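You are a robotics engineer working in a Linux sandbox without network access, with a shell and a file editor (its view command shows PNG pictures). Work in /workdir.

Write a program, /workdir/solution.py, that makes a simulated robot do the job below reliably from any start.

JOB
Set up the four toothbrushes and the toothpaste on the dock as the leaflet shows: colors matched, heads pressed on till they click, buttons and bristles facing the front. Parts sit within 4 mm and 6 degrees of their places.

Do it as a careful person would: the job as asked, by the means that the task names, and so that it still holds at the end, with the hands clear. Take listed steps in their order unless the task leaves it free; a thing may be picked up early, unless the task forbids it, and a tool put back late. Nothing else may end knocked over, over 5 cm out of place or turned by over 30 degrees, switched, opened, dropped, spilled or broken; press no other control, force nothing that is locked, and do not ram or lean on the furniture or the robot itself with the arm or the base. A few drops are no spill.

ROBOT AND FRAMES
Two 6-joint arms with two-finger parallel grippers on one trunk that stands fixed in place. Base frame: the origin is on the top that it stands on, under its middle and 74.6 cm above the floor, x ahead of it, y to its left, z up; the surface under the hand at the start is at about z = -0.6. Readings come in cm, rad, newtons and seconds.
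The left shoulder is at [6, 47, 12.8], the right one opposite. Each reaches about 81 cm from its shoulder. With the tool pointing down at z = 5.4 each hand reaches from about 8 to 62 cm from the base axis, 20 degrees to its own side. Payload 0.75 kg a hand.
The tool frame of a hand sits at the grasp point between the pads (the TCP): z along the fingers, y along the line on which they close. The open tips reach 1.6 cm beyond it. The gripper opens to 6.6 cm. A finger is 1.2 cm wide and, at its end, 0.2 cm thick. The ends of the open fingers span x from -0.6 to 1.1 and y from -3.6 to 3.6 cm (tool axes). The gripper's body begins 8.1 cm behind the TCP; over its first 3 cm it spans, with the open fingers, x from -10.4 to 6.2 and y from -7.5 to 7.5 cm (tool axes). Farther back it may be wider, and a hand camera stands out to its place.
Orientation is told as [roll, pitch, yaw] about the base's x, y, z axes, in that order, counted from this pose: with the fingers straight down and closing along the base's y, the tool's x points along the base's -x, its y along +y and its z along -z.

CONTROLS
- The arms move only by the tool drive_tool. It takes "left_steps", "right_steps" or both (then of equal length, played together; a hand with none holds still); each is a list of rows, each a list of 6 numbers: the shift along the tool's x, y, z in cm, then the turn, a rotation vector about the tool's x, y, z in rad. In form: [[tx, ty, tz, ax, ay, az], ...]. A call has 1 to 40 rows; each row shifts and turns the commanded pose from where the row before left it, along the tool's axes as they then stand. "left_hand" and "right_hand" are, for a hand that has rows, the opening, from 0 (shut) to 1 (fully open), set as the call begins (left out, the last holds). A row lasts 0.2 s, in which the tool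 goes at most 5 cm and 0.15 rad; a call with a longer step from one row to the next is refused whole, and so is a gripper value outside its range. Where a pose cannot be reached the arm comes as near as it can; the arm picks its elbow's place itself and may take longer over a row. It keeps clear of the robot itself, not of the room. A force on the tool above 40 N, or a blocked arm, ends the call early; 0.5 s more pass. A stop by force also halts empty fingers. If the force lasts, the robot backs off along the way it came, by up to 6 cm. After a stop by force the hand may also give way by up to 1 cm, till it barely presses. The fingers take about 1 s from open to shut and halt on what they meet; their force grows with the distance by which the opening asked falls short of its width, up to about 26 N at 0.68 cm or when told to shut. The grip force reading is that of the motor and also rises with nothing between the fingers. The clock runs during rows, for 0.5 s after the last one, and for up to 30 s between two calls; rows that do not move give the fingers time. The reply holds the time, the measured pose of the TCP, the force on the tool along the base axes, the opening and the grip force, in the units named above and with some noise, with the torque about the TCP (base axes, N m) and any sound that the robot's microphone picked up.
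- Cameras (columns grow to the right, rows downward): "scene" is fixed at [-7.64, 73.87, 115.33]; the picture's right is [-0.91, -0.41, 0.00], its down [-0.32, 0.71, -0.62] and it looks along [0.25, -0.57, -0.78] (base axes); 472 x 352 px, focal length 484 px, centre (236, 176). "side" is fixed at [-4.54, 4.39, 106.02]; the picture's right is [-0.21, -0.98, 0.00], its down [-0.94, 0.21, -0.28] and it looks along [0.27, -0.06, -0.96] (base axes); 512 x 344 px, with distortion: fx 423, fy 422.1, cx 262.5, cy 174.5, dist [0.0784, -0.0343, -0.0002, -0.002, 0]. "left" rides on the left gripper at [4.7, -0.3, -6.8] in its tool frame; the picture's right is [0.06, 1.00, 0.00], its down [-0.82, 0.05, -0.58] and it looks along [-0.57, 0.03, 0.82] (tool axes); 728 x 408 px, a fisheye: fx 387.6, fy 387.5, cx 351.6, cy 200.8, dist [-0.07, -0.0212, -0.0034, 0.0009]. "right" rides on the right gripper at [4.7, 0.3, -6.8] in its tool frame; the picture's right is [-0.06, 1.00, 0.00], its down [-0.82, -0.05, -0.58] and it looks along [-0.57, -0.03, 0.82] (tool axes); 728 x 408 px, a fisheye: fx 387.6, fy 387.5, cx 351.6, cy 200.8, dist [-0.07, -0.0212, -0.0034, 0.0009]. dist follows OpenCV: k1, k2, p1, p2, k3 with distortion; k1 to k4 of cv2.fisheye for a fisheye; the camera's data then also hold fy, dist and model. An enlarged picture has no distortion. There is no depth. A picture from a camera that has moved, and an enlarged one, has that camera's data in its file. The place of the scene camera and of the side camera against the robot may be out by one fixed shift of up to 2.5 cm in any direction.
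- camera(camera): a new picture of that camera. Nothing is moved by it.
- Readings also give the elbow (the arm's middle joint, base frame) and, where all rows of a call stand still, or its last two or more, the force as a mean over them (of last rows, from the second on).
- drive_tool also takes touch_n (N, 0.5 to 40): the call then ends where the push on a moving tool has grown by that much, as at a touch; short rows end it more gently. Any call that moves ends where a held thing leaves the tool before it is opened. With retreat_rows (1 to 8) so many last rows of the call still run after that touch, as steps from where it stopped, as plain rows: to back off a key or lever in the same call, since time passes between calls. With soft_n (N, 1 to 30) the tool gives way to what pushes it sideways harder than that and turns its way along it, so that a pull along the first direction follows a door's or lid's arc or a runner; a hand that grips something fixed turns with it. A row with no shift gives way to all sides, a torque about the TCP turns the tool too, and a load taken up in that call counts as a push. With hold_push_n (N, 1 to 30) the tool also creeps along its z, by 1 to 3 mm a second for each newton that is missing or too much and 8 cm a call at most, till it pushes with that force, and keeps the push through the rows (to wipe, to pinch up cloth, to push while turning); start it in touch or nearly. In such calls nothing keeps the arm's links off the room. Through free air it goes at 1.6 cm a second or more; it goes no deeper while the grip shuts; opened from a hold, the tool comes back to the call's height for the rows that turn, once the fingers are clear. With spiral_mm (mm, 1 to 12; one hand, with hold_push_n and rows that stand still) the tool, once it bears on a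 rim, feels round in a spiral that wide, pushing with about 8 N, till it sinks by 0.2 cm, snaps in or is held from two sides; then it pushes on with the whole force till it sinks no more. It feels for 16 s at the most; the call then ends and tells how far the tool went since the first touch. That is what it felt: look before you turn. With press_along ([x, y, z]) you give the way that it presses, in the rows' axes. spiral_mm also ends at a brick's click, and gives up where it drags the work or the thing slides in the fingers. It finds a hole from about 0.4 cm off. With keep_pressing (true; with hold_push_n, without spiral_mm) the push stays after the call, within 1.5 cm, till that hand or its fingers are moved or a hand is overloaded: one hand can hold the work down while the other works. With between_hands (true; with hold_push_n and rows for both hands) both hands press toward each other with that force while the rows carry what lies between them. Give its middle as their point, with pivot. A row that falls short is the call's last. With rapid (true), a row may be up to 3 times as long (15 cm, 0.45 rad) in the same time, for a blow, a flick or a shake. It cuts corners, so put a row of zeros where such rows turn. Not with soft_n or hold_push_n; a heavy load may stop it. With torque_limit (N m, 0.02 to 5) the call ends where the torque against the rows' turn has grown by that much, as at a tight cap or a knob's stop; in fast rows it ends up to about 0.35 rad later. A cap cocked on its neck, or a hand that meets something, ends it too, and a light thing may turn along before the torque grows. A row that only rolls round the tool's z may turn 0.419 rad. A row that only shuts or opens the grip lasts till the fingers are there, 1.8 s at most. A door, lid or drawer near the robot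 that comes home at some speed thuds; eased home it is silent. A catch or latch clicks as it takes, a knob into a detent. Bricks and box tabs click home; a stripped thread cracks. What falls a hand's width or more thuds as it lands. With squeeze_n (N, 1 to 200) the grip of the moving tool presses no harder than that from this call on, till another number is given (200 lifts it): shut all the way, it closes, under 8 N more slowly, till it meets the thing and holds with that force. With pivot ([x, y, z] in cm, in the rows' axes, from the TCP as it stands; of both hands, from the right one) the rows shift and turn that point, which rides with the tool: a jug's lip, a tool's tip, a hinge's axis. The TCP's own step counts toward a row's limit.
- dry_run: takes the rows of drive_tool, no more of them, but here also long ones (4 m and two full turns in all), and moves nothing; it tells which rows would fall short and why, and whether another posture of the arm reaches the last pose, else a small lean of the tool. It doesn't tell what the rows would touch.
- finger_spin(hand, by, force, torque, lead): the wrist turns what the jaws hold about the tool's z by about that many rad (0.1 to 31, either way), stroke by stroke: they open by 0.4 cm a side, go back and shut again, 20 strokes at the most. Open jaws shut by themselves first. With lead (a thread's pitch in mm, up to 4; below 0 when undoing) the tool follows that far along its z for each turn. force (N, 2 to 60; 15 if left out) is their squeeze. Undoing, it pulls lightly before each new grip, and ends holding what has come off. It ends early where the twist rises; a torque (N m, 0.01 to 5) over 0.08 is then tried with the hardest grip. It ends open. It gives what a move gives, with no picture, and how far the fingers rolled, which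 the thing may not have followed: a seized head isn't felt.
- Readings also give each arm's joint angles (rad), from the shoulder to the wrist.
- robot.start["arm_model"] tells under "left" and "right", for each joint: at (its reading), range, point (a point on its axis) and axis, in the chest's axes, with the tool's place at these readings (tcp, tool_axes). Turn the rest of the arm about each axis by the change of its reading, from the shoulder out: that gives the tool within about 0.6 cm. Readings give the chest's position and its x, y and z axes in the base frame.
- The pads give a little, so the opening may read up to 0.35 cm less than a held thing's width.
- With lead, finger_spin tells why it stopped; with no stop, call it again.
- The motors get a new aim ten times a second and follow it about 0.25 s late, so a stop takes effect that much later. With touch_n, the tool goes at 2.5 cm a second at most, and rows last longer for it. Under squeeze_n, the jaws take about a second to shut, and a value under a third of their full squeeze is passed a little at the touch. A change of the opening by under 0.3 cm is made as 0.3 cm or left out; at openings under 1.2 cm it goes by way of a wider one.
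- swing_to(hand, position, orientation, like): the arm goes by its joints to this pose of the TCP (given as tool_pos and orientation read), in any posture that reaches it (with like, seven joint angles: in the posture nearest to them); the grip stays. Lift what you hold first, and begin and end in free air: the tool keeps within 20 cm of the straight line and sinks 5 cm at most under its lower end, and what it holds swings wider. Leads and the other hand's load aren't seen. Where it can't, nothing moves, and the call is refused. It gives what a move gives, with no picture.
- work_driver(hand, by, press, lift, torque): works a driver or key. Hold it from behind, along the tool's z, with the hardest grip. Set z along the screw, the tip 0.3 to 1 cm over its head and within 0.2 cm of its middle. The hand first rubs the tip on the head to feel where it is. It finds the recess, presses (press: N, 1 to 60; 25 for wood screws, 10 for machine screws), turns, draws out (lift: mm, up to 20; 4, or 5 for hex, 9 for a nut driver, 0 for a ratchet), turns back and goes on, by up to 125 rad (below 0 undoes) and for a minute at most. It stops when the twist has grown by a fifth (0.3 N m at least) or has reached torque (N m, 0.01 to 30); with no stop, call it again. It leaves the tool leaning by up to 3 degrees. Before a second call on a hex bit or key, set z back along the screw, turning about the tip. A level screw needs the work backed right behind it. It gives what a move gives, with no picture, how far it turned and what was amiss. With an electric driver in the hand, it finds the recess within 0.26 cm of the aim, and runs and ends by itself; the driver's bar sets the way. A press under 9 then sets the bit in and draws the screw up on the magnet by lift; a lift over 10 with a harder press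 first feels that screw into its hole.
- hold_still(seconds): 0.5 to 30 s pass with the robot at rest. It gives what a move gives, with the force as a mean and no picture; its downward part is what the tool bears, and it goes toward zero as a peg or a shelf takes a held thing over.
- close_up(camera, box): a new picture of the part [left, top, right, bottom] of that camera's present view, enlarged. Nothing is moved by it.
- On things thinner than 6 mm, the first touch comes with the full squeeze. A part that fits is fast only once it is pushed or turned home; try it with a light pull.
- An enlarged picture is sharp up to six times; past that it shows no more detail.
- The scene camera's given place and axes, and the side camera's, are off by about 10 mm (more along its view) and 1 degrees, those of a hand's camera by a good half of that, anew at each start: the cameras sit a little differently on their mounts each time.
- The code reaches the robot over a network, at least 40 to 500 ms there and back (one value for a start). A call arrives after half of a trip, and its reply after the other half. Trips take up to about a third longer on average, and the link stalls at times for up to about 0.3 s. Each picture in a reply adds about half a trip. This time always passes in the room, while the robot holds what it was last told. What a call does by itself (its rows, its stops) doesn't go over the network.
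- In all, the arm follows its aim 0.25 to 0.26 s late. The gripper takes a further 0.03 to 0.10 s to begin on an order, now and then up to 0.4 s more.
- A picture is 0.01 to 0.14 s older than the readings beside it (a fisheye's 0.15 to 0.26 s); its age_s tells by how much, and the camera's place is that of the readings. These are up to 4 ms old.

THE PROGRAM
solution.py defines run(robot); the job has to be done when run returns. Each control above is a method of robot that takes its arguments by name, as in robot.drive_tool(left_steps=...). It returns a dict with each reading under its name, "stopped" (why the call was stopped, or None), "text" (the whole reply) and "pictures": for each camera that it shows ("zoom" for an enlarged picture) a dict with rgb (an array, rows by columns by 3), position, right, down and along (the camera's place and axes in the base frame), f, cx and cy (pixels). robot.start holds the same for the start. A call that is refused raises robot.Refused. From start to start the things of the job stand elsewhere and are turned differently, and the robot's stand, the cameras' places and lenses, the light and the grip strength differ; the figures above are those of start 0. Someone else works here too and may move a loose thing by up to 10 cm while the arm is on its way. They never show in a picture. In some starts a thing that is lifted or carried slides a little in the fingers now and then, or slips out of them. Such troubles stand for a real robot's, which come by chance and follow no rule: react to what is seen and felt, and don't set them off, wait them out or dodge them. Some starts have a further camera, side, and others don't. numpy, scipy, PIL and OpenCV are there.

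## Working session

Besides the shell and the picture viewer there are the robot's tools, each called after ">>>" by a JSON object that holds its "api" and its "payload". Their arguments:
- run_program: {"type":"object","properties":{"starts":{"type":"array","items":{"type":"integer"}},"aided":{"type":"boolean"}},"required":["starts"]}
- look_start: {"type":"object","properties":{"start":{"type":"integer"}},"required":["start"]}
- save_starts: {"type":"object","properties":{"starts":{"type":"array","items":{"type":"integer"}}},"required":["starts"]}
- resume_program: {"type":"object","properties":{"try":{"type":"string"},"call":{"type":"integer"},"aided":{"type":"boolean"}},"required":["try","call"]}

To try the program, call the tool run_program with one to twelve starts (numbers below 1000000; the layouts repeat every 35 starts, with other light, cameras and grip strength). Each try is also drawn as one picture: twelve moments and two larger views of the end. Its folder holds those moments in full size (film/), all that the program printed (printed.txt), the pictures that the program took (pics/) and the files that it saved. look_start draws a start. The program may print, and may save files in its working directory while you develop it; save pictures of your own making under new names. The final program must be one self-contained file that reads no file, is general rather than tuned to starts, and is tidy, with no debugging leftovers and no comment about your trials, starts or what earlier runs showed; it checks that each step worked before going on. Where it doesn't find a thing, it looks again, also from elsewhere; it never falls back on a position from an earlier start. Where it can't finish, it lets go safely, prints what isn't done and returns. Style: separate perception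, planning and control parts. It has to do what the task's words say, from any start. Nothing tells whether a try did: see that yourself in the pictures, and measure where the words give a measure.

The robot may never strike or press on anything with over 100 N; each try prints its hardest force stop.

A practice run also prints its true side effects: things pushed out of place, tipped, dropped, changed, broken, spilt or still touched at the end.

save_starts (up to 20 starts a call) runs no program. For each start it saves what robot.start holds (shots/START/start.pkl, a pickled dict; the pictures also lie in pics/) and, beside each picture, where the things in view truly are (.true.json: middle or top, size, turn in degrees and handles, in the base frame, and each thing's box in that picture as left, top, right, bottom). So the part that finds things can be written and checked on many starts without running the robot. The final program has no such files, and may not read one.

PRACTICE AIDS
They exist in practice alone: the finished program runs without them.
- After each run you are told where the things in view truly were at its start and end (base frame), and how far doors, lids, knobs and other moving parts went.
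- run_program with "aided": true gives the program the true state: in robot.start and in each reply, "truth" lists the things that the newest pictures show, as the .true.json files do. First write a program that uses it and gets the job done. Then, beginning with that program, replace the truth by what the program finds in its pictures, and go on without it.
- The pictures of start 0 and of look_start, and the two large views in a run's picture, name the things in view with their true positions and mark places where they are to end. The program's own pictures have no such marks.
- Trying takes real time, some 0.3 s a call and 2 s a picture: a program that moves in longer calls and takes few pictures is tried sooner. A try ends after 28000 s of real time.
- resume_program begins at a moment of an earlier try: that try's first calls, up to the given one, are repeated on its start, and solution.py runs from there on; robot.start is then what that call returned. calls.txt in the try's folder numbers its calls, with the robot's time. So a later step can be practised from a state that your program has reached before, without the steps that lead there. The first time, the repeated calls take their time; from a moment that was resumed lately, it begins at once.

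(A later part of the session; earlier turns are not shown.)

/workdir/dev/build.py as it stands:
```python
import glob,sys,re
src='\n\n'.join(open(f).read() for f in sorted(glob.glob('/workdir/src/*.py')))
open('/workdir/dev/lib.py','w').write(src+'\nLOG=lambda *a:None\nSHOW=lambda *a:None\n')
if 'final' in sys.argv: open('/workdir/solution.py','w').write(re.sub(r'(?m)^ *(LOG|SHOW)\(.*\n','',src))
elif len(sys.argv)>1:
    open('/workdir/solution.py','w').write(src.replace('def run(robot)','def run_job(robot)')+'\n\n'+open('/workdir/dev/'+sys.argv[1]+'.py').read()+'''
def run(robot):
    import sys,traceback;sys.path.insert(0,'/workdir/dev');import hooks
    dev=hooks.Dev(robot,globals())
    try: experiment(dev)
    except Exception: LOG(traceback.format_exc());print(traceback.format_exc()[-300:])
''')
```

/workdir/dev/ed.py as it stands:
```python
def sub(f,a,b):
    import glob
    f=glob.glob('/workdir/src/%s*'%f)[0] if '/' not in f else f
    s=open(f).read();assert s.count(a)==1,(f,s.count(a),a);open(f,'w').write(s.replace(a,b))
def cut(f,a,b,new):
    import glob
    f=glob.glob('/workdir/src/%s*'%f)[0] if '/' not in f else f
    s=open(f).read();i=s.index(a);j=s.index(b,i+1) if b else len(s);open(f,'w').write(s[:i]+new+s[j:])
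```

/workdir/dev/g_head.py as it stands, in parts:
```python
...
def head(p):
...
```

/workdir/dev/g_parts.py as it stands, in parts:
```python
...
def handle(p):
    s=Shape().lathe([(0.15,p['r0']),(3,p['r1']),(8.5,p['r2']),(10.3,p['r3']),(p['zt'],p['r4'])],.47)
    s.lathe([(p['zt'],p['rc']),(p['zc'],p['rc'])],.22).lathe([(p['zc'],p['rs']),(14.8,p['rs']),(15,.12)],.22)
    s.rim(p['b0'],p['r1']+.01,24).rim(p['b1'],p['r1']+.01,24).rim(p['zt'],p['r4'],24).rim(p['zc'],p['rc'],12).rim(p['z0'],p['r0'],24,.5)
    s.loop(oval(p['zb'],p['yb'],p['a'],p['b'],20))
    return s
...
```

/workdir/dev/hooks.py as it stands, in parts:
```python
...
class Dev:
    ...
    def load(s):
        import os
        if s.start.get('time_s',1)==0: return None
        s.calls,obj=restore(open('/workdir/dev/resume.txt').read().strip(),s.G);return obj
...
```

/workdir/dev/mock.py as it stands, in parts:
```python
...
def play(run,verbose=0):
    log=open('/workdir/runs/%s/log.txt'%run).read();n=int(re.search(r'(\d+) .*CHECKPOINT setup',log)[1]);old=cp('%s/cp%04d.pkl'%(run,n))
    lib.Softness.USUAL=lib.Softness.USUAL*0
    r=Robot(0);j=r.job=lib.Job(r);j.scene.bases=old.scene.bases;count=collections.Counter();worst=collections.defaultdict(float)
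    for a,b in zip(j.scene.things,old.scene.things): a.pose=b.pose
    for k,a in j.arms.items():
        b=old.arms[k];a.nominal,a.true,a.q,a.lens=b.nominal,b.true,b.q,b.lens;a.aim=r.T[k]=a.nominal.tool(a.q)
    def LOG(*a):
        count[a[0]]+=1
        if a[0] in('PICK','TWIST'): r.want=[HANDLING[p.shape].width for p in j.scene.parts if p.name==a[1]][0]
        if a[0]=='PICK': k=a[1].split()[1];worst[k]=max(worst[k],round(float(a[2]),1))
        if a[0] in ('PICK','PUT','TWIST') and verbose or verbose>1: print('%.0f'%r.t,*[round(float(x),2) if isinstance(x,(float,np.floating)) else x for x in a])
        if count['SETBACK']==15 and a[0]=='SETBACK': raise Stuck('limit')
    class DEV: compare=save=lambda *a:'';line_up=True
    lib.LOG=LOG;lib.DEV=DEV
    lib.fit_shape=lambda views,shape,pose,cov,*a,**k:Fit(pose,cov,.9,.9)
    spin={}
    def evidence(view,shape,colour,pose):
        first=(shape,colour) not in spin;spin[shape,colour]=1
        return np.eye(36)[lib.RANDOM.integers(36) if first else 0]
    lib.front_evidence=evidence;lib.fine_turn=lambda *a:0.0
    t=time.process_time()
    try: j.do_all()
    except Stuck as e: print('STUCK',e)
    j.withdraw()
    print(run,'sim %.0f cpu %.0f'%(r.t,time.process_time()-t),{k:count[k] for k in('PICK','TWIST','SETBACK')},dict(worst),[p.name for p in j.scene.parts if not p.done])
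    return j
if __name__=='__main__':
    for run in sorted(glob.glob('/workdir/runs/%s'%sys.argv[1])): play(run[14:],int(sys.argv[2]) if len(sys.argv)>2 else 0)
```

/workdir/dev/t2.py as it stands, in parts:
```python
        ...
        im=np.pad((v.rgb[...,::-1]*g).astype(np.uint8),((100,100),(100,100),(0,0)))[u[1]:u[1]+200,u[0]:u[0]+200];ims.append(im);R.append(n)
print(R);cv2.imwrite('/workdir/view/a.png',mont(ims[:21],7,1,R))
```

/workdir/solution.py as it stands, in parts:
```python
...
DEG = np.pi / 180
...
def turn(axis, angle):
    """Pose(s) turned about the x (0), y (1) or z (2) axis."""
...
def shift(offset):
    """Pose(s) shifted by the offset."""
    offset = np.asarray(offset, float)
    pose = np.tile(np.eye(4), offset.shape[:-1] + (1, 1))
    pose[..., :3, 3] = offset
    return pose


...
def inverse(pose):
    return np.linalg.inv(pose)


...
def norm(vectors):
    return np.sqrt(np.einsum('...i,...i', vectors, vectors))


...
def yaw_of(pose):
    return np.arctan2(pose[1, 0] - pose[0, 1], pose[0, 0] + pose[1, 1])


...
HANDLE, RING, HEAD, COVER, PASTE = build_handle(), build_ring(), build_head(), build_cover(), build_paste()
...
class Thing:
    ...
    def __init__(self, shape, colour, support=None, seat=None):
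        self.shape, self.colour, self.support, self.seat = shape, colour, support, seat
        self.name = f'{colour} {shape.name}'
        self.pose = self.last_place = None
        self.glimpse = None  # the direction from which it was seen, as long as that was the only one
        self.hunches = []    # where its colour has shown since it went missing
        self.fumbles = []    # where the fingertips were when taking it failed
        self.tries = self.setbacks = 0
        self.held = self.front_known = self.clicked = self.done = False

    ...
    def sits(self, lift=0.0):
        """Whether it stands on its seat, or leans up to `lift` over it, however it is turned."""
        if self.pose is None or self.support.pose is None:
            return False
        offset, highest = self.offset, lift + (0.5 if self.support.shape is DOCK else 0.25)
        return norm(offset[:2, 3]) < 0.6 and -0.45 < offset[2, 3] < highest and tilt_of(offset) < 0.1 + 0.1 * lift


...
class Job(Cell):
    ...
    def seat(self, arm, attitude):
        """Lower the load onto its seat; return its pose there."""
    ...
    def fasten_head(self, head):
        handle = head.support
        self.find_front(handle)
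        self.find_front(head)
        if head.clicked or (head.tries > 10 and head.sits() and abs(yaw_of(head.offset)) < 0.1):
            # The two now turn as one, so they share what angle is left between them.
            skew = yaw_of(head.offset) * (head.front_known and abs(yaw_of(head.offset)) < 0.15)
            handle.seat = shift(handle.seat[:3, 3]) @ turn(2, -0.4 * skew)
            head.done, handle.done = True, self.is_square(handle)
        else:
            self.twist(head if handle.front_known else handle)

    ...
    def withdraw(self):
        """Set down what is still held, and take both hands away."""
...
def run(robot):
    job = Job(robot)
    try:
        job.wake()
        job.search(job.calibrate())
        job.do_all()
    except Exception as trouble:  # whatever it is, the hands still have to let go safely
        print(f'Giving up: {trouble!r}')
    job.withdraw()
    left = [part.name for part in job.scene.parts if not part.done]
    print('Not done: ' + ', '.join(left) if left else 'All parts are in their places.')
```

```bash
cd /workdir && PYTHONPATH=dev python3 - <<'E'
from ed import sub,cut
sub('15','''        self.tries = self.setbacks = 0
''','''        self.skew = 0.0      # how far it is turned against its support, once it is fast on that
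        self.tries = self.setbacks = 0
''')
sub('90','''            skew = yaw_of(head.offset) * (head.front_known and abs(yaw_of(head.offset)) < 0.15)
            handle.seat = shift(handle.seat[:3, 3]) @ turn(2, -0.4 * skew)
''','''            head.skew = yaw_of(head.offset)
            share = 0.4 if head.front_known and abs(head.skew) < 0.15 else 0
            handle.seat = shift(handle.seat[:3, 3]) @ turn(2, -share * head.skew)
''')
sub('90','''

def run(robot):''','''
    def report(self):
        """Print how the finished brushes were seen to stand, and what is not done."""
        for part in self.scene.parts:
            if part.shape is HEAD and part.done and part.support.sits():
                button = yaw_of(inverse(self.scene.dock.pose) @ part.support.pose)
                print(f'{part.colour}: button {button / DEG:+.0f} deg, bristles {(button + part.skew) / DEG:+.0f} deg,',
                      'clicked' if part.clicked else 'no click heard')
        left = [part.name for part in self.scene.parts if not part.done]
        print('Not done: ' + ', '.join(left) if left else 'All parts are in their places.')


def run(robot):''')
sub('90','''    job.withdraw()
    left = [part.name for part in job.scene.parts if not part.done]
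    print('Not done: ' + ', '.join(left) if left else 'All parts are in their places.')
''','''    job.withdraw()
    job.report()
''')
E
sed -i 's/^    j.withdraw()$/    j.withdraw();j.report()/' dev/mock.py
python3 dev/build.py final; python3 dev/lint.py; python3 dev/mock.py '046_start32'; tail -32 solution.py
rm -rf runs/045*/pics runs/046*/pics
```

```text
unused top ['run']
unused attrs set()
unused methods []
long funcs [('path', 31)]
2362 lines; longest 120 over 120: 0
[]
blue: button +0 deg, bristles +0 deg, clicked
pink: button +0 deg, bristles +0 deg, clicked
green: button +0 deg, bristles -0 deg, clicked
orange: button +0 deg, bristles +0 deg, clicked
All parts are in their places.
046_start32 sim 900 cpu 26 {'PICK': 19, 'TWIST': 5, 'SETBACK': 0} {'handle': 0.6, 'ring': 4.0, 'head': 3.7, 'cover': 3.8, 'toothpaste': 0.3} []
                return

    def withdraw(self):
        """Set down what is still held, and take both hands away."""
        for _ in range(3):
            with suppress(Setback):
                if self.holder:
                    self.put(self.holder, self.route(self.holder.load), aside=True)
                for arm in self.arms.values():
                    self.park(arm)

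    def report(self):
        """Print how the finished brushes were seen to stand, and what is not done."""
        for part in self.scene.parts:
            if part.shape is HEAD and part.done and part.support.sits():
                button = yaw_of(inverse(self.scene.dock.pose) @ part.support.pose)
                print(f'{part.colour}: button {button / DEG:+.0f} deg, bristles {(button + part.skew) / DEG:+.0f} deg,',
                      'clicked' if part.clicked else 'no click heard')
        left = [part.name for part in self.scene.parts if not part.done]
        print('Not done: ' + ', '.join(left) if left else 'All parts are in their places.')


def run(robot):
    job = Job(robot)
    try:
        job.wake()
        job.search(job.calibrate())
        job.do_all()
    except Exception as trouble:  # whatever it is, the hands still have to let go safely
        print(f'Giving up: {trouble!r}')
    job.withdraw()
    job.report()
```

>>> {"api": "run_program", "payload": {"starts": [118,119,120,121,122,123,124,125,126,127,128,129]}}

```text
start 118: the program ran to its end; ended at 2563 s after 1230 calls; force stops 0; side effects: none; picture: runs/048_start118/film.png
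truly, at the start (base frame, cm): charging dock middle [20.8, 4.1, 1.8], turned -42.0 degrees; toothbrush handle middle [13.0, 27.7, 7.2], turned -115.0 degrees; marker ring middle [43.9, -28.7, 1.5], turned -84.0 degrees; head cover middle [3.8, -27.9, 3.9], turned 123.0 degrees; toothbrush handle middle [18.8, 26.6, 7.2], turned -65.0 degrees; marker ring middle [42.7, -17.8, 1.5], turned -84.0 degrees; head cover middle [10.9, -19.7, 3.9], turned -162.0 degrees; toothbrush handle middle [32.4, 39.7, 7.2], turned -50.0 degrees; marker ring middle [44.4, -34.2, 1.5], turned -84.0 degrees; head cover middle [21.5, -41.3, 3.9], turned 32.0 degrees; toothbrush handle middle [26.0, 24.2, 7.2], turned -92.0 degrees; marker ring middle [43.3, -23.2, 1.5], turned -84.0 degrees; head cover middle [6.2, -15.9, 3.9], turned 119.0 degrees; toothpaste dispenser middle [4.1, 33.9, 6.8], turned -89.0 degrees; brush head middle [37.8, -23.8, 4.3], turned -84.0 degrees; brush head middle [38.7, -38.2, 0.5], turned -114.0 degrees
truly, at the end (base frame, cm): charging dock middle [20.8, 4.0, 1.8], turned -42.0 degrees; toothbrush handle middle [11.6, 12.5, 8.6], turned -44.0 degrees; marker ring middle [11.5, 12.4, 13.7], turned -117.0 degrees; head cover middle [20.4, 4.5, 18.2], turned 5.0 degrees; toothbrush handle middle [16.0, 8.4, 8.6], turned -45.0 degrees; marker ring middle [16.0, 8.3, 13.7], turned 74.0 degrees; head cover middle [16.1, 8.4, 18.2], turned 134.0 degrees; toothbrush handle middle [20.5, 4.4, 8.6], turned -43.0 degrees; marker ring middle [20.4, 4.4, 13.7], turned -76.0 degrees; head cover middle [25.0, 0.3, 18.2], turned -40.0 degrees; toothbrush handle middle [24.9, 0.3, 8.6], turned -42.0 degrees; marker ring middle [24.9, 0.3, 13.7], turned -106.0 degrees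; head cover middle [11.6, 12.5, 18.2], turned 127.0 degrees; toothpaste dispenser middle [29.9, -4.1, 8.2], turned 10.0 degrees; brush head middle [11.6, 12.5, 18.0], turned -43.0 degrees; brush head middle [16.0, 8.4, 17.9], turned -45.0 degrees
blue: button +0 deg, bristles -0 deg, clicked
pink: button -2 deg, bristles -2 deg, clicked
green: button -1 deg, bristles -1 deg, clicked
orange: button -0 deg, bristles -2 deg, clicked
All parts are in their places.

start 119: the program ran to its end; ended at 1996 s after 1171 calls; force stops 0; side effects: none; picture: runs/048_start119/film.png
truly, at the start (base frame, cm): charging dock middle [31.9, -0.7, 1.3], turned -82.0 degrees; toothbrush handle middle [21.9, 32.1, 6.7], turned -61.0 degrees; marker ring middle [33.5, -36.3, 1.0], turned -85.0 degrees; head cover middle [40.4, -34.0, 4.2], turned -81.0 degrees; toothbrush handle middle [27.2, 20.5, 6.7], turned -86.0 degrees; marker ring middle [32.5, -25.3, 1.0], turned -85.0 degrees; head cover middle [41.0, -38.3, 4.2], turned 16.0 degrees; toothbrush handle middle [32.7, 35.5, 6.7], turned -74.0 degrees; marker ring middle [34.0, -41.7, 1.0], turned -85.0 degrees; head cover middle [43.0, 3.3, 3.4], turned -128.0 degrees; toothbrush handle middle [20.2, 25.1, 6.7], turned -124.0 degrees; marker ring middle [33.0, -30.8, 1.0], turned -85.0 degrees; head cover middle [50.4, -36.3, 3.4], turned -48.0 degrees; toothpaste dispenser middle [49.8, 25.0, 6.3], turned 129.0 degrees; brush head middle [27.5, -31.3, 3.8], turned -85.0 degrees; brush head middle [28.4, -47.9, -0.1], turned 78.0 degrees
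truly, at the end (base frame, cm): charging dock middle [31.9, -0.7, 1.3], turned -82.0 degrees; toothbrush handle middle [30.2, 11.8, 8.1], turned -82.0 degrees; marker ring middle [30.2, 11.8, 13.2], turned 81.0 degrees; head cover middle [31.9, -0.1, 17.7], turned 61.0 degrees; toothbrush handle middle [31.0, 5.8, 8.1], turned -83.0 degrees; marker ring middle [31.0, 5.8, 13.2], turned 179.0 degrees; head cover middle [32.6, -6.1, 17.7], turned 172.0 degrees; toothbrush handle middle [31.8, -0.1, 8.1], turned -80.0 degrees; marker ring middle [31.7, -0.1, 13.2], turned -175.0 degrees; head cover middle [30.3, 11.8, 17.7], turned -135.0 degrees; toothbrush handle middle [32.6, -6.1, 8.1], turned -82.0 degrees; marker ring middle [32.6, -6.1, 13.2], turned 52.0 degrees; head cover middle [31.1, 5.8, 17.7], turned -82.0 degrees; toothpaste dispenser middle [33.4, -12.7, 7.7], turned -48.0 degrees; brush head middle [30.2, 11.8, 17.3], turned -85.0 degrees; brush head middle [31.0, 5.8, 17.3], turned -84.0 degrees
blue: button -0 deg, bristles -3 deg, clicked
pink: button -2 deg, bristles -2 deg, clicked
green: button +2 deg, bristles +1 deg, clicked
orange: button -0 deg, bristles +0 deg, clicked
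All parts are in their places.

start 120: the program ran to its end; ended at 2255 s after 1252 calls; force stops 0; side effects: none; picture: runs/048_start120/film.png
truly, at the start (base frame, cm): charging dock middle [25.3, 7.0, 1.2], turned 28.0 degrees; toothbrush handle middle [7.1, 33.5, 6.6], turned -100.0 degrees; marker ring middle [34.9, -23.7, 0.8], turned -79.0 degrees; head cover middle [14.6, -17.8, 3.3], turned -3.0 degrees; toothbrush handle middle [11.8, 26.1, 6.6], turned -49.0 degrees; marker ring middle [32.8, -12.9, 0.8], turned -79.0 degrees; head cover middle [11.0, -23.6, 3.3], turned -78.0 degrees; toothbrush handle middle [19.9, 47.7, 6.6], turned -111.0 degrees; marker ring middle [36.0, -29.1, 0.8], turned -79.0 degrees; head cover middle [48.2, -24.1, 3.3], turned 69.0 degrees; toothbrush handle middle [30.7, 29.0, 6.6], turned -45.0 degrees; marker ring middle [33.9, -18.3, 0.8], turned -79.0 degrees; head cover middle [36.6, -37.3, 3.3], turned 135.0 degrees; toothpaste dispenser middle [23.3, 25.3, 6.2], turned 42.0 degrees; brush head middle [28.5, -19.3, 3.7], turned -79.0 degrees; brush head middle [30.6, -30.1, 3.7], turned -79.0 degrees
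truly, at the end (base frame, cm): charging dock middle [25.3, 7.0, 1.2], turned 28.0 degrees; toothbrush handle middle [14.2, 1.2, 8.0], turned 29.0 degrees; marker ring middle [14.2, 1.1, 13.0], turned -81.0 degrees; head cover middle [24.8, 6.9, 17.6], turned -36.0 degrees; toothbrush handle middle [19.5, 4.0, 8.0], turned 27.0 degrees; marker ring middle [19.6, 4.0, 13.0], turned 77.0 degrees; head cover middle [14.1, 1.1, 17.6], turned 94.0 degrees; toothbrush handle middle [24.8, 6.8, 8.0], turned 29.0 degrees; marker ring middle [24.8, 6.8, 13.0], turned -153.0 degrees; head cover middle [30.1, 9.6, 17.6], turned 113.0 degrees; toothbrush handle middle [30.2, 9.5, 8.0], turned 27.0 degrees; marker ring middle [30.2, 9.5, 13.0], turned -177.0 degrees; head cover middle [19.4, 4.0, 17.6], turned -95.0 degrees; toothpaste dispenser middle [36.0, 12.8, 7.6], turned 80.0 degrees; brush head middle [14.2, 1.2, 17.2], turned 31.0 degrees; brush head middle [19.5, 4.0, 17.2], turned 29.0 degrees
Trying anew: the left arm was stopped: stopped in row 6 (left hand): the held thing left the tool; the commanded pose is now the measured one
Trying anew: the clear cover did not go home
Trying anew: the clear cover did not go home
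Trying anew: the clear cover did not go home
Trying anew: the clear cover did not go home
Trying anew: the clear cover did not go home
Trying anew: the clear cover did not go home
blue: button +2 deg, bristles +3 deg, clicked
pink: button +0 deg, bristles +1 deg, clicked
green: button +1 deg, bristles +2 deg, clicked
orange: button +0 deg, bristles -1 deg, clicked
All parts are in their places.

start 121: the program ran to its end; ended at 1851 s after 1071 calls; force stops 0; side effects: none; picture: runs/048_start121/film.png
truly, at the start (base frame, cm): charging dock middle [32.7, 8.6, 1.9], turned 178.0 degrees; toothbrush handle middle [24.8, 35.7, 7.3], turned -59.0 degrees; marker ring middle [35.3, -27.4, 1.6], turned -89.0 degrees; head cover middle [40.3, -6.8, 4.0], turned -175.0 degrees; toothbrush handle middle [20.8, 18.1, 7.3], turned -92.0 degrees; marker ring middle [35.1, -16.4, 1.6], turned -89.0 degrees; head cover middle [9.4, -14.9, 4.0], turned 27.0 degrees; toothbrush handle middle [39.9, 37.4, 7.3], turned -92.0 degrees; marker ring middle [35.4, -32.9, 1.6], turned -89.0 degrees; head cover middle [58.8, -18.5, 4.0], turned -135.0 degrees; toothbrush handle middle [31.2, 25.9, 7.3], turned -113.0 degrees; marker ring middle [35.2, -21.9, 1.6], turned -89.0 degrees; head cover middle [17.6, -14.2, 4.0], turned -88.0 degrees; toothpaste dispenser middle [22.9, 23.6, 6.9], turned -11.0 degrees; brush head middle [30.1, -19.9, 1.4], turned -142.0 degrees; brush head middle [29.5, -39.1, 1.0], turned -57.0 degrees
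truly, at the end (base frame, cm): charging dock middle [32.7, 8.6, 1.9], turned 178.0 degrees; toothbrush handle middle [45.2, 8.1, 8.7], turned 177.0 degrees; marker ring middle [45.3, 8.2, 13.8], turned -154.0 degrees; head cover middle [45.2, 8.1, 18.3], turned 91.0 degrees; toothbrush handle middle [39.2, 8.4, 8.7], turned 179.0 degrees; marker ring middle [39.2, 8.4, 13.8], turned 39.0 degrees; head cover middle [27.2, 8.9, 18.3], turned 81.0 degrees; toothbrush handle middle [33.2, 8.6, 8.7], turned 179.0 degrees; marker ring middle [33.2, 8.6, 13.8], turned -128.0 degrees; head cover middle [39.2, 8.3, 18.3], turned -47.0 degrees; toothbrush handle middle [27.2, 8.9, 8.7], turned 179.0 degrees; marker ring middle [27.2, 8.9, 13.8], turned -169.0 degrees; head cover middle [33.3, 8.5, 18.3], turned -46.0 degrees; toothpaste dispenser middle [20.6, 9.2, 8.3], turned 107.0 degrees; brush head middle [45.2, 8.1, 17.9], turned 179.0 degrees; brush head middle [39.2, 8.4, 17.9], turned 179.0 degrees
Trying anew: the pink head is not where it was
Trying anew: the right arm was stopped: out of reach
Trying anew: the clear cover has moved
blue: button -1 deg, bristles +1 deg, clicked
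pink: button -1 deg, bristles +1 deg, clicked
green: button +0 deg, bristles -1 deg, clicked
orange: button -0 deg, bristles +2 deg, clicked
All parts are in their places.

start 122: the program ran to its end; ended at 1950 s after 1216 calls; force stops 0; side effects: none; picture: runs/048_start122/film.png
truly, at the start (base frame, cm): charging dock middle [33.0, 3.3, 1.8], turned -97.0 degrees; toothbrush handle middle [22.6, 29.0, 7.2], turned -103.0 degrees; marker ring middle [27.0, -31.6, 1.4], turned -100.0 degrees; head cover middle [7.4, -11.0, 3.9], turned -54.0 degrees; toothbrush handle middle [14.9, 26.2, 7.2], turned -79.0 degrees; marker ring middle [29.0, -20.8, 1.4], turned -100.0 degrees; head cover middle [14.8, -37.8, 3.9], turned -113.0 degrees; toothbrush handle middle [43.3, 40.1, 7.2], turned -123.0 degrees; marker ring middle [26.1, -37.0, 1.4], turned -100.0 degrees; head cover middle [42.4, -26.6, 3.9], turned 83.0 degrees; toothbrush handle middle [43.1, 29.7, 7.2], turned -136.0 degrees; marker ring middle [28.0, -26.2, 1.4], turned -100.0 degrees; head cover middle [44.9, -10.4, 3.9], turned -135.0 degrees; toothpaste dispenser middle [43.8, 20.9, 6.8], turned -115.0 degrees; brush head middle [23.9, -16.5, 0.9], turned 86.0 degrees; brush head middle [20.6, -36.1, 4.3], turned -100.0 degrees
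truly, at the end (base frame, cm): charging dock middle [33.0, 3.3, 1.8], turned -97.0 degrees; toothbrush handle middle [34.6, 15.8, 8.6], turned -95.0 degrees; marker ring middle [34.6, 15.7, 13.6], turned -147.0 degrees; head cover middle [34.5, 15.7, 18.2], turned 172.0 degrees; toothbrush handle middle [33.8, 9.9, 8.6], turned -96.0 degrees; marker ring middle [33.8, 9.9, 13.6], turned 6.0 degrees; head cover middle [32.3, -2.2, 18.2], turned 67.0 degrees; toothbrush handle middle [33.1, 3.8, 8.6], turned -97.0 degrees; marker ring middle [33.1, 3.8, 13.6], turned -159.0 degrees; head cover middle [33.8, 9.8, 18.2], turned 0.0 degrees; toothbrush handle middle [32.3, -2.2, 8.6], turned -97.0 degrees; marker ring middle [32.3, -2.2, 13.6], turned 30.0 degrees; head cover middle [33.1, 3.9, 18.2], turned 138.0 degrees; toothpaste dispenser middle [31.4, -8.7, 8.2], turned -22.0 degrees; brush head middle [34.6, 15.8, 17.8], turned -97.0 degrees; brush head middle [33.8, 9.9, 17.8], turned -96.0 degrees
Trying anew: the left arm was stopped: stopped in row 5 (left hand): the held thing left the tool; the commanded pose is now the measured one
Trying anew: the pink head has swung in the fingers
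Trying anew: the pink head does not go on
blue: button +2 deg, bristles +0 deg, clicked
pink: button +1 deg, bristles +1 deg, clicked
green: button +0 deg, bristles +0 deg, clicked
orange: button +0 deg, bristles +1 deg, clicked
All parts are in their places.

start 123: the program ran to its end; ended at 1998 s after 1184 calls; force stops 0; side effects: none; picture: runs/048_start123/film.png
truly, at the start (base frame, cm): charging dock middle [29.8, 17.9, 1.6], turned 2.0 degrees; toothbrush handle middle [15.0, 29.2, 7.0], turned -96.0 degrees; marker ring middle [32.8, -27.6, 1.3], turned -102.0 degrees; head cover middle [40.5, 3.2, 3.7], turned 129.0 degrees; toothbrush handle middle [20.6, 28.6, 7.0], turned -81.0 degrees; marker ring middle [35.0, -16.8, 1.3], turned -102.0 degrees; head cover middle [34.9, 0.1, 3.7], turned -175.0 degrees; toothbrush handle middle [45.9, 45.7, 7.0], turned -123.0 degrees; marker ring middle [31.7, -33.0, 1.3], turned -102.0 degrees; head cover middle [22.7, 1.1, 3.7], turned 145.0 degrees; toothbrush handle middle [45.3, 30.2, 7.0], turned -85.0 degrees; marker ring middle [33.9, -22.2, 1.3], turned -102.0 degrees; head cover middle [46.6, -11.2, 3.7], turned 130.0 degrees; toothpaste dispenser middle [18.0, 41.6, 6.6], turned 95.0 degrees; brush head middle [27.6, -22.2, 1.1], turned 160.0 degrees; brush head middle [25.9, -35.3, 0.7], turned -122.0 degrees
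truly, at the end (base frame, cm): charging dock middle [29.8, 17.9, 1.6], turned 2.0 degrees; toothbrush handle middle [17.3, 17.4, 8.4], turned 3.0 degrees; marker ring middle [17.3, 17.4, 13.5], turned -104.0 degrees; head cover middle [29.3, 17.9, 18.0], turned 49.0 degrees; toothbrush handle middle [23.3, 17.7, 8.4], turned 2.0 degrees; marker ring middle [23.3, 17.6, 13.5], turned 36.0 degrees; head cover middle [17.2, 17.4, 18.0], turned 107.0 degrees; toothbrush handle middle [29.3, 17.9, 8.4], turned 2.0 degrees; marker ring middle [29.3, 17.8, 13.5], turned -88.0 degrees; head cover middle [23.3, 17.6, 18.0], turned 104.0 degrees; toothbrush handle middle [35.3, 18.1, 8.4], turned 2.0 degrees; marker ring middle [35.3, 18.0, 13.5], turned -160.0 degrees; head cover middle [35.2, 18.1, 18.0], turned 122.0 degrees; toothpaste dispenser middle [41.9, 18.4, 8.0], turned 103.0 degrees; brush head middle [17.3, 17.4, 17.6], turned 4.0 degrees; brush head middle [23.3, 17.7, 17.6], turned 13.0 degrees
Trying anew: the right arm cannot reach there
Trying anew: the right arm cannot reach there
Trying anew: no posture serves
Trying anew: the clear cover does not sit well in the fingers
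Trying anew: the clear cover does not sit well in the fingers
Trying anew: the clear cover does not sit well in the fingers
Trying anew: no posture serves
blue: button +1 deg, bristles +0 deg, clicked
pink: button +0 deg, bristles +10 deg, clicked
green: button -0 deg, bristles -0 deg, clicked
orange: button -1 deg, bristles +0 deg, clicked
All parts are in their places.

start 124: the program ran to its end; ended at 3277 s after 2144 calls; force stops 0; side effects: none; picture: runs/048_start124/film.png
truly, at the start (base frame, cm): charging dock middle [38.7, -3.8, 1.5], turned -90.0 degrees; toothbrush handle middle [28.7, 27.6, 6.9], turned -91.0 degrees; marker ring middle [35.3, -37.3, 1.1], turned -91.0 degrees; head cover middle [28.3, -51.7, 3.6], turned -155.0 degrees; toothbrush handle middle [22.3, 11.9, 6.9], turned -127.0 degrees; marker ring middle [35.5, -26.3, 1.1], turned -91.0 degrees; head cover middle [16.6, -35.2, 3.6], turned -45.0 degrees; toothbrush handle middle [29.9, 33.9, 6.9], turned -52.0 degrees; marker ring middle [35.2, -42.8, 1.1], turned -91.0 degrees; head cover middle [17.2, -10.4, 3.6], turned 162.0 degrees; toothbrush handle middle [31.9, 19.6, 6.9], turned -61.0 degrees; marker ring middle [35.4, -31.8, 1.1], turned -91.0 degrees; head cover middle [43.7, -50.4, 3.6], turned 77.0 degrees; toothpaste dispenser middle [52.1, 27.9, 6.5], turned 137.0 degrees; brush head middle [28.7, -30.3, 0.9], turned 179.0 degrees; brush head middle [29.7, -42.7, 4.0], turned -91.0 degrees
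truly, at the end (base frame, cm): charging dock middle [38.7, -3.9, 1.5], turned -90.0 degrees; toothbrush handle middle [38.7, 8.7, 8.3], turned -88.0 degrees; marker ring middle [38.7, 8.7, 13.3], turned 140.0 degrees; head cover middle [38.8, -9.2, 17.9], turned -2.0 degrees; toothbrush handle middle [38.9, 2.7, 8.3], turned -90.0 degrees; marker ring middle [39.0, 2.7, 13.3], turned 116.0 degrees; head cover middle [17.2, 0.5, 3.6], turned 55.0 degrees; toothbrush handle middle [38.7, -3.3, 8.3], turned -89.0 degrees; marker ring middle [38.8, -3.3, 13.3], turned 165.0 degrees; head cover middle [38.8, 8.6, 17.9], turned -131.0 degrees; toothbrush handle middle [38.8, -9.3, 8.3], turned -88.0 degrees; marker ring middle [38.8, -9.3, 13.3], turned -30.0 degrees; head cover middle [38.8, -3.3, 17.9], turned -121.0 degrees; toothpaste dispenser middle [52.1, 27.9, 6.5], turned 137.0 degrees; brush head middle [38.7, 8.7, 17.5], turned -89.0 degrees; brush head middle [39.2, 2.7, 17.5], turned -91.0 degrees
Trying anew: the green head does not sit well in the fingers
Trying anew: the green head does not sit well in the fingers
Trying anew: the green head does not sit well in the fingers
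Trying anew: the clear cover has moved
Trying anew: the right arm cannot go straight there
Trying anew: the right arm cannot reach there
Trying anew: the clear cover did not go home
Trying anew: the left arm cannot reach there
Giving up: Stuck('the clear cover could not be seated')
blue: button +1 deg, bristles +1 deg, clicked
pink: button -2 deg, bristles +1 deg, clicked
green: button -2 deg, bristles -1 deg, clicked
orange: button +0 deg, bristles +1 deg, clicked
Not done: clear cover, teal toothpaste

start 125: the program ran to its end; ended at 3031 s after 1383 calls; force stops 0; side effects: none; picture: runs/048_start125/film.png
truly, at the start (base frame, cm): charging dock middle [35.5, 10.6, 1.2], turned -94.0 degrees; toothbrush handle middle [30.5, 40.2, 6.6], turned -126.0 degrees; marker ring middle [21.8, -21.8, 0.9], turned -92.0 degrees; head cover middle [48.3, 3.6, 3.3], turned -151.0 degrees; toothbrush handle middle [19.6, 21.9, 6.6], turned -130.0 degrees; marker ring middle [22.1, -10.8, 0.9], turned -92.0 degrees; head cover middle [44.0, -10.4, 3.3], turned -103.0 degrees; toothbrush handle middle [46.5, 27.9, 6.6], turned -97.0 degrees; marker ring middle [21.6, -27.3, 0.9], turned -92.0 degrees; head cover middle [39.5, -19.4, 3.3], turned -16.0 degrees; toothbrush handle middle [35.1, 33.3, 6.6], turned -130.0 degrees; marker ring middle [22.0, -16.3, 0.9], turned -92.0 degrees; head cover middle [21.1, -35.4, 3.3], turned -3.0 degrees; toothpaste dispenser middle [43.5, 46.2, 6.2], turned 54.0 degrees; brush head middle [15.7, -13.3, 0.7], turned 151.0 degrees; brush head middle [16.1, -27.1, 3.7], turned -92.0 degrees
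truly, at the end (base frame, cm): charging dock middle [35.5, 10.6, 1.2], turned -94.0 degrees; toothbrush handle middle [36.4, 23.1, 8.0], turned -94.0 degrees; marker ring middle [36.4, 23.1, 13.1], turned -83.0 degrees; head cover middle [35.1, 5.1, 17.6], turned 109.0 degrees; toothbrush handle middle [35.9, 17.0, 8.0], turned -97.0 degrees; marker ring middle [35.9, 17.0, 13.1], turned -28.0 degrees; head cover middle [35.5, 11.1, 17.6], turned -84.0 degrees; toothbrush handle middle [35.5, 11.1, 8.0], turned -94.0 degrees; marker ring middle [35.4, 11.0, 13.1], turned 133.0 degrees; head cover middle [36.5, 23.1, 17.6], turned -18.0 degrees; toothbrush handle middle [35.1, 5.1, 8.0], turned -93.0 degrees; marker ring middle [35.1, 5.1, 13.1], turned -176.0 degrees; head cover middle [36.0, 17.0, 17.6], turned 71.0 degrees; toothpaste dispenser middle [34.6, -1.6, 7.6], turned 141.0 degrees; brush head middle [36.4, 23.1, 17.2], turned -95.0 degrees; brush head middle [35.9, 17.0, 17.2], turned -94.0 degrees
Trying anew: the green head is not where it was
Trying anew: no posture serves
Trying anew: the left arm cannot go straight there
Trying anew: the left arm cannot reach there
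blue: button -1 deg, bristles -0 deg, clicked
pink: button -3 deg, bristles +1 deg, clicked
green: button +0 deg, bristles +3 deg, clicked
orange: button -0 deg, bristles -0 deg, clicked
All parts are in their places.

start 126: the program ran to its end; ended at 1626 s after 918 calls; force stops 0; side effects: none; picture: runs/048_start126/film.png
truly, at the start (base frame, cm): charging dock middle [23.6, 2.2, 1.5], turned -127.0 degrees; toothbrush handle middle [17.5, 27.9, 6.9], turned -111.0 degrees; marker ring middle [27.4, -29.0, 1.2], turned -91.0 degrees; head cover middle [39.8, -20.0, 3.6], turned -64.0 degrees; toothbrush handle middle [20.7, 22.3, 6.9], turned -107.0 degrees; marker ring middle [27.6, -18.0, 1.2], turned -91.0 degrees; head cover middle [40.2, -27.1, 3.6], turned -106.0 degrees; toothbrush handle middle [31.0, 34.2, 6.9], turned -99.0 degrees; marker ring middle [27.3, -34.5, 1.2], turned -91.0 degrees; head cover middle [22.0, -50.7, 3.6], turned -90.0 degrees; toothbrush handle middle [33.7, 27.9, 6.9], turned -57.0 degrees; marker ring middle [27.5, -23.5, 1.2], turned -91.0 degrees; head cover middle [40.0, -47.4, 3.6], turned 167.0 degrees; toothpaste dispenser middle [41.0, 18.1, 6.5], turned -106.0 degrees; brush head middle [22.0, -23.4, 4.0], turned -91.0 degrees; brush head middle [22.9, -37.7, 0.6], turned 156.0 degrees
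truly, at the end (base frame, cm): charging dock middle [23.6, 2.2, 1.5], turned -127.0 degrees; toothbrush handle middle [31.0, 12.3, 8.3], turned -126.0 degrees; marker ring middle [31.1, 12.3, 13.4], turned -165.0 degrees; head cover middle [31.1, 12.3, 17.9], turned -147.0 degrees; toothbrush handle middle [27.4, 7.5, 8.3], turned -128.0 degrees; marker ring middle [27.4, 7.5, 13.4], turned -146.0 degrees; head cover middle [27.4, 7.5, 17.9], turned 109.0 degrees; toothbrush handle middle [23.9, 2.7, 8.3], turned -126.0 degrees; marker ring middle [23.8, 2.7, 13.4], turned -17.0 degrees; head cover middle [23.8, 2.7, 17.9], turned 82.0 degrees; toothbrush handle middle [20.2, -2.2, 8.3], turned -125.0 degrees; marker ring middle [20.3, -2.2, 13.4], turned -88.0 degrees; head cover middle [20.3, -2.2, 17.9], turned -21.0 degrees; toothpaste dispenser middle [16.3, -7.5, 7.9], turned -62.0 degrees; brush head middle [31.0, 12.3, 17.5], turned -126.0 degrees; brush head middle [27.4, 7.5, 17.5], turned -125.0 degrees
blue: button -0 deg, bristles -1 deg, clicked
pink: button -0 deg, bristles +1 deg, clicked
green: button +1 deg, bristles +2 deg, clicked
orange: button +1 deg, bristles +1 deg, clicked
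All parts are in their places.

start 127: the program ran to its end; ended at 1591 s after 977 calls; force stops 0; side effects: none; picture: runs/048_start127/film.png
truly, at the start (base frame, cm): charging dock middle [33.4, -0.8, 1.5], turned -90.0 degrees; toothbrush handle middle [23.5, 29.9, 6.9], turned -103.0 degrees; marker ring middle [33.5, -33.1, 1.1], turned -91.0 degrees; head cover middle [43.7, -13.7, 3.6], turned 145.0 degrees; toothbrush handle middle [18.1, 11.0, 6.9], turned -81.0 degrees; marker ring middle [33.7, -22.1, 1.1], turned -91.0 degrees; head cover middle [15.1, -1.6, 3.6], turned -22.0 degrees; toothbrush handle middle [36.5, 35.9, 6.9], turned -100.0 degrees; marker ring middle [33.4, -38.6, 1.1], turned -91.0 degrees; head cover middle [48.6, -32.8, 3.6], turned 72.0 degrees; toothbrush handle middle [24.4, 19.5, 6.9], turned -114.0 degrees; marker ring middle [33.6, -27.6, 1.1], turned -91.0 degrees; head cover middle [15.3, -20.9, 3.6], turned 132.0 degrees; toothpaste dispenser middle [20.8, -2.8, 6.5], turned 14.0 degrees; brush head middle [28.1, -27.5, 4.0], turned -91.0 degrees; brush head middle [25.2, -50.1, 0.1], turned -78.0 degrees
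truly, at the end (base frame, cm): charging dock middle [33.4, -0.8, 1.5], turned -90.0 degrees; toothbrush handle middle [33.3, 11.7, 8.3], turned -89.0 degrees; marker ring middle [33.3, 11.7, 13.3], turned 168.0 degrees; head cover middle [33.4, -0.2, 17.9], turned 106.0 degrees; toothbrush handle middle [33.4, 5.7, 8.3], turned -89.0 degrees; marker ring middle [33.4, 5.7, 13.3], turned -161.0 degrees; head cover middle [33.5, 5.7, 17.9], turned 57.0 degrees; toothbrush handle middle [33.4, -0.3, 8.3], turned -89.0 degrees; marker ring middle [33.4, -0.3, 13.3], turned -180.0 degrees; head cover middle [33.4, -6.2, 17.9], turned 77.0 degrees; toothbrush handle middle [33.4, -6.3, 8.3], turned -89.0 degrees; marker ring middle [33.4, -6.2, 13.3], turned -131.0 degrees; head cover middle [33.4, 11.7, 17.9], turned 121.0 degrees; toothpaste dispenser middle [33.4, -13.0, 7.9], turned 84.0 degrees; brush head middle [33.3, 11.7, 17.5], turned -91.0 degrees; brush head middle [33.4, 5.7, 17.5], turned -89.0 degrees
Trying anew: the orange head does not go on
Trying anew: no posture serves
blue: button -1 deg, bristles -1 deg, clicked
pink: button +0 deg, bristles +0 deg, clicked
green: button -1 deg, bristles -0 deg, clicked
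orange: button -1 deg, bristles -1 deg, clicked
All parts are in their places.

start 128: the program ran to its end; ended at 1913 s after 924 calls; force stops 0; side effects: none; picture: runs/048_start128/film.png
truly, at the start (base frame, cm): charging dock middle [37.1, 3.0, 2.1], turned 96.0 degrees; toothbrush handle middle [33.2, 24.1, 7.5], turned -56.0 degrees; marker ring middle [33.6, -34.0, 1.7], turned -105.0 degrees; head cover middle [14.5, -8.9, 4.2], turned -179.0 degrees; toothbrush handle middle [21.7, 22.7, 7.5], turned -118.0 degrees; marker ring middle [36.5, -23.4, 1.7], turned -105.0 degrees; head cover middle [17.7, -14.7, 4.2], turned -37.0 degrees; toothbrush handle middle [25.5, 32.5, 7.5], turned -76.0 degrees; marker ring middle [32.2, -39.3, 1.7], turned -105.0 degrees; head cover middle [48.4, -14.1, 4.2], turned -104.0 degrees; toothbrush handle middle [35.1, 33.8, 7.5], turned -102.0 degrees; marker ring middle [35.1, -28.7, 1.7], turned -105.0 degrees; head cover middle [52.0, -20.0, 4.2], turned 61.0 degrees; toothpaste dispenser middle [46.3, 17.5, 7.1], turned -3.0 degrees; brush head middle [29.7, -27.3, 4.6], turned -105.0 degrees; brush head middle [29.0, -35.9, 1.5], turned 51.0 degrees
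truly, at the end (base frame, cm): charging dock middle [37.1, 3.0, 2.1], turned 96.0 degrees; toothbrush handle middle [38.5, -9.4, 8.9], turned 96.0 degrees; marker ring middle [38.5, -9.4, 13.9], turned -129.0 degrees; head cover middle [38.5, -9.4, 18.5], turned 87.0 degrees; toothbrush handle middle [37.9, -3.4, 8.9], turned 95.0 degrees; marker ring middle [37.9, -3.4, 13.9], turned 143.0 degrees; head cover middle [36.5, 8.5, 18.5], turned 21.0 degrees; toothbrush handle middle [37.2, 2.5, 8.9], turned 96.0 degrees; marker ring middle [37.2, 2.5, 13.9], turned -147.0 degrees; head cover middle [37.8, -3.5, 18.5], turned -173.0 degrees; toothbrush handle middle [36.5, 8.5, 8.9], turned 96.0 degrees; marker ring middle [36.6, 8.5, 13.9], turned -158.0 degrees; head cover middle [37.1, 2.5, 18.5], turned 5.0 degrees; toothpaste dispenser middle [35.8, 15.1, 8.5], turned -6.0 degrees; brush head middle [38.5, -9.4, 18.1], turned 94.0 degrees; brush head middle [37.9, -3.4, 18.1], turned 97.0 degrees
blue: button +0 deg, bristles -2 deg, clicked
pink: button -2 deg, bristles -2 deg, clicked
green: button +0 deg, bristles -1 deg, clicked
orange: button +0 deg, bristles -19 deg, clicked
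All parts are in their places.

start 129: the program ran to its end; ended at 1742 s after 1079 calls; force stops 0; side effects: none; picture: runs/048_start129/film.png
truly, at the start (base frame, cm): charging dock middle [37.2, 5.9, 1.6], turned -94.0 degrees; toothbrush handle middle [34.5, 41.7, 7.0], turned -130.0 degrees; marker ring middle [30.5, -26.5, 1.3], turned -97.0 degrees; head cover middle [52.6, -20.5, 3.7], turned 32.0 degrees; toothbrush handle middle [19.2, 24.9, 7.0], turned -118.0 degrees; marker ring middle [31.9, -15.6, 1.3], turned -97.0 degrees; head cover middle [44.9, -29.9, 3.7], turned -87.0 degrees; toothbrush handle middle [30.8, 33.9, 7.0], turned -84.0 degrees; marker ring middle [29.8, -31.9, 1.3], turned -97.0 degrees; head cover middle [11.5, -16.0, 3.7], turned -144.0 degrees; toothbrush handle middle [40.5, 26.2, 7.0], turned -70.0 degrees; marker ring middle [31.2, -21.0, 1.3], turned -97.0 degrees; head cover middle [47.0, -6.5, 3.7], turned -68.0 degrees; toothpaste dispenser middle [47.6, 33.6, 6.6], turned 166.0 degrees; brush head middle [25.8, -20.3, 4.1], turned -97.0 degrees; brush head middle [22.9, -31.0, 0.9], turned 117.0 degrees
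truly, at the end (base frame, cm): charging dock middle [37.2, 5.9, 1.6], turned -94.0 degrees; toothbrush handle middle [38.2, 18.4, 8.4], turned -93.0 degrees; marker ring middle [38.1, 18.4, 13.5], turned -53.0 degrees; head cover middle [36.8, 0.5, 18.0], turned 44.0 degrees; toothbrush handle middle [37.7, 12.4, 8.4], turned -94.0 degrees; marker ring middle [37.7, 12.4, 13.5], turned -33.0 degrees; head cover middle [38.1, 18.4, 18.0], turned -141.0 degrees; toothbrush handle middle [37.2, 6.5, 8.4], turned -90.0 degrees; marker ring middle [37.2, 6.5, 13.5], turned -161.0 degrees; head cover middle [37.2, 6.5, 18.0], turned -125.0 degrees; toothbrush handle middle [36.8, 0.5, 8.4], turned -93.0 degrees; marker ring middle [36.7, 0.5, 13.5], turned -151.0 degrees; head cover middle [37.7, 12.5, 18.0], turned 56.0 degrees; toothpaste dispenser middle [36.3, -6.3, 8.0], turned -118.0 degrees; brush head middle [38.2, 18.4, 17.6], turned -94.0 degrees; brush head middle [37.7, 12.4, 17.7], turned -94.0 degrees
Trying anew: no posture serves
blue: button +1 deg, bristles +2 deg, clicked
pink: button +0 deg, bristles +1 deg, clicked
green: button +2 deg, bristles -7 deg, clicked
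orange: button +1 deg, bristles +2 deg, clicked
All parts are in their places.
```

```bash
cd /workdir; cp solution.py dev/solution_048.py; cp -r src /tmp/src_048
cat > dev/pm.py <<'E'
"""pm.py RUN from to [cols] [size] [step]: montage of the program's own pictures"""
import glob,cv2,numpy as np,sys
def pics(run): return sorted((int(p.split('/')[-1].split('_')[0]),p) for p in glob.glob(f'/workdir/runs/{run}/pics/*_zoom.png'))
def sheet(files,cols=8,size=200,out='/workdir/view/a.png'):
    ims=[]
    for n,p in files:
        im=cv2.imread(p);k=size/max(im.shape[:2]);im=cv2.resize(im,None,fx=k,fy=k,interpolation=cv2.INTER_AREA);c=np.zeros((size+2,size+2,3),np.uint8);c[:im.shape[0],:im.shape[1]]=im
        cv2.putText(c,str(n),(3,14),0,.5,(0,0,0),3);cv2.putText(c,str(n),(3,14),0,.5,(0,255,255),1);ims.append(c)
    ims+=[0*ims[0]]*(-len(ims)%cols)
    cv2.imwrite(out,np.vstack([np.hstack(ims[i:i+cols]) for i in range(0,len(ims),cols)]))
if __name__=='__main__':
    a=[int(x) for x in sys.argv[2:]]+[8,200,1][len(sys.argv)-4:]
    sheet([f for f in pics(sys.argv[1]) if a[0]<=f[0]<=a[1]][::a[4]],a[2],a[3])
E
cat > dev/at.py <<'E'
"""at.py RUN x y z [radius]: numbers of the pictures whose axis passes near a point"""
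import json,sys,numpy as np
from pm import pics
P=np.array(sys.argv[2:5],float);R=float(sys.argv[5]) if len(sys.argv)>5 else 3.0;o=[]
for n,p in pics(sys.argv[1]):
    j=json.load(open(p[:-3]+'json'));d=np.array(j['along'])+np.array(j['right'])*(364-j['cx'])/j['f']+np.array(j['down'])*(364-j['cy'])/j['f'];d/=np.linalg.norm(d)
    if np.linalg.norm(np.cross(P-j['position'],d))<R: o.append(n)
print(o)
E
cd dev; python3 at.py 048_start123 23.3 17.7 18; python3 at.py 048_start128 36.5 8.5 18.5; python3 at.py 048_start129 37.2 6.5 18
```

```text
[29, 257, 259, 261, 264, 266, 387, 734, 736, 738, 740, 742, 744, 746, 749, 753, 756, 763, 768, 769, 772, 778, 783, 793, 795, 796, 799, 805, 810, 813, 815, 821, 826, 827, 829, 835, 840, 842, 845, 851, 856, 857, 861, 874, 879, 1040, 1041, 1043, 1045, 1046, 1051, 1053, 1057, 1075, 1076, 1078, 1080, 1081, 1086, 1205, 1239]
[21, 214, 285, 289, 328, 442, 444, 446, 448, 450, 452, 454, 458, 463, 466, 472, 477, 479, 490, 494, 495, 724, 725, 727, 729, 730, 735, 985]
[22, 25, 27, 30, 39, 42, 47, 193, 195, 197, 200, 202, 377, 378, 380, 383, 385, 387, 389, 409, 441, 443, 445, 448, 450, 559, 561, 563, 565, 568, 573, 577, 580, 586, 591, 593, 601, 607, 613, 617, 620, 638, 642, 644, 650, 654, 655, 657, 674, 678, 693, 697, 699, 701, 703, 706, 708, 711, 753, 759, 763, 769, 774, 779, 780, 785, 792, 797, 886, 931, 932, 934, 936, 937, 939, 944, 986, 988, 1027, 1063, 1083, 1087, 1124, 1139]
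```

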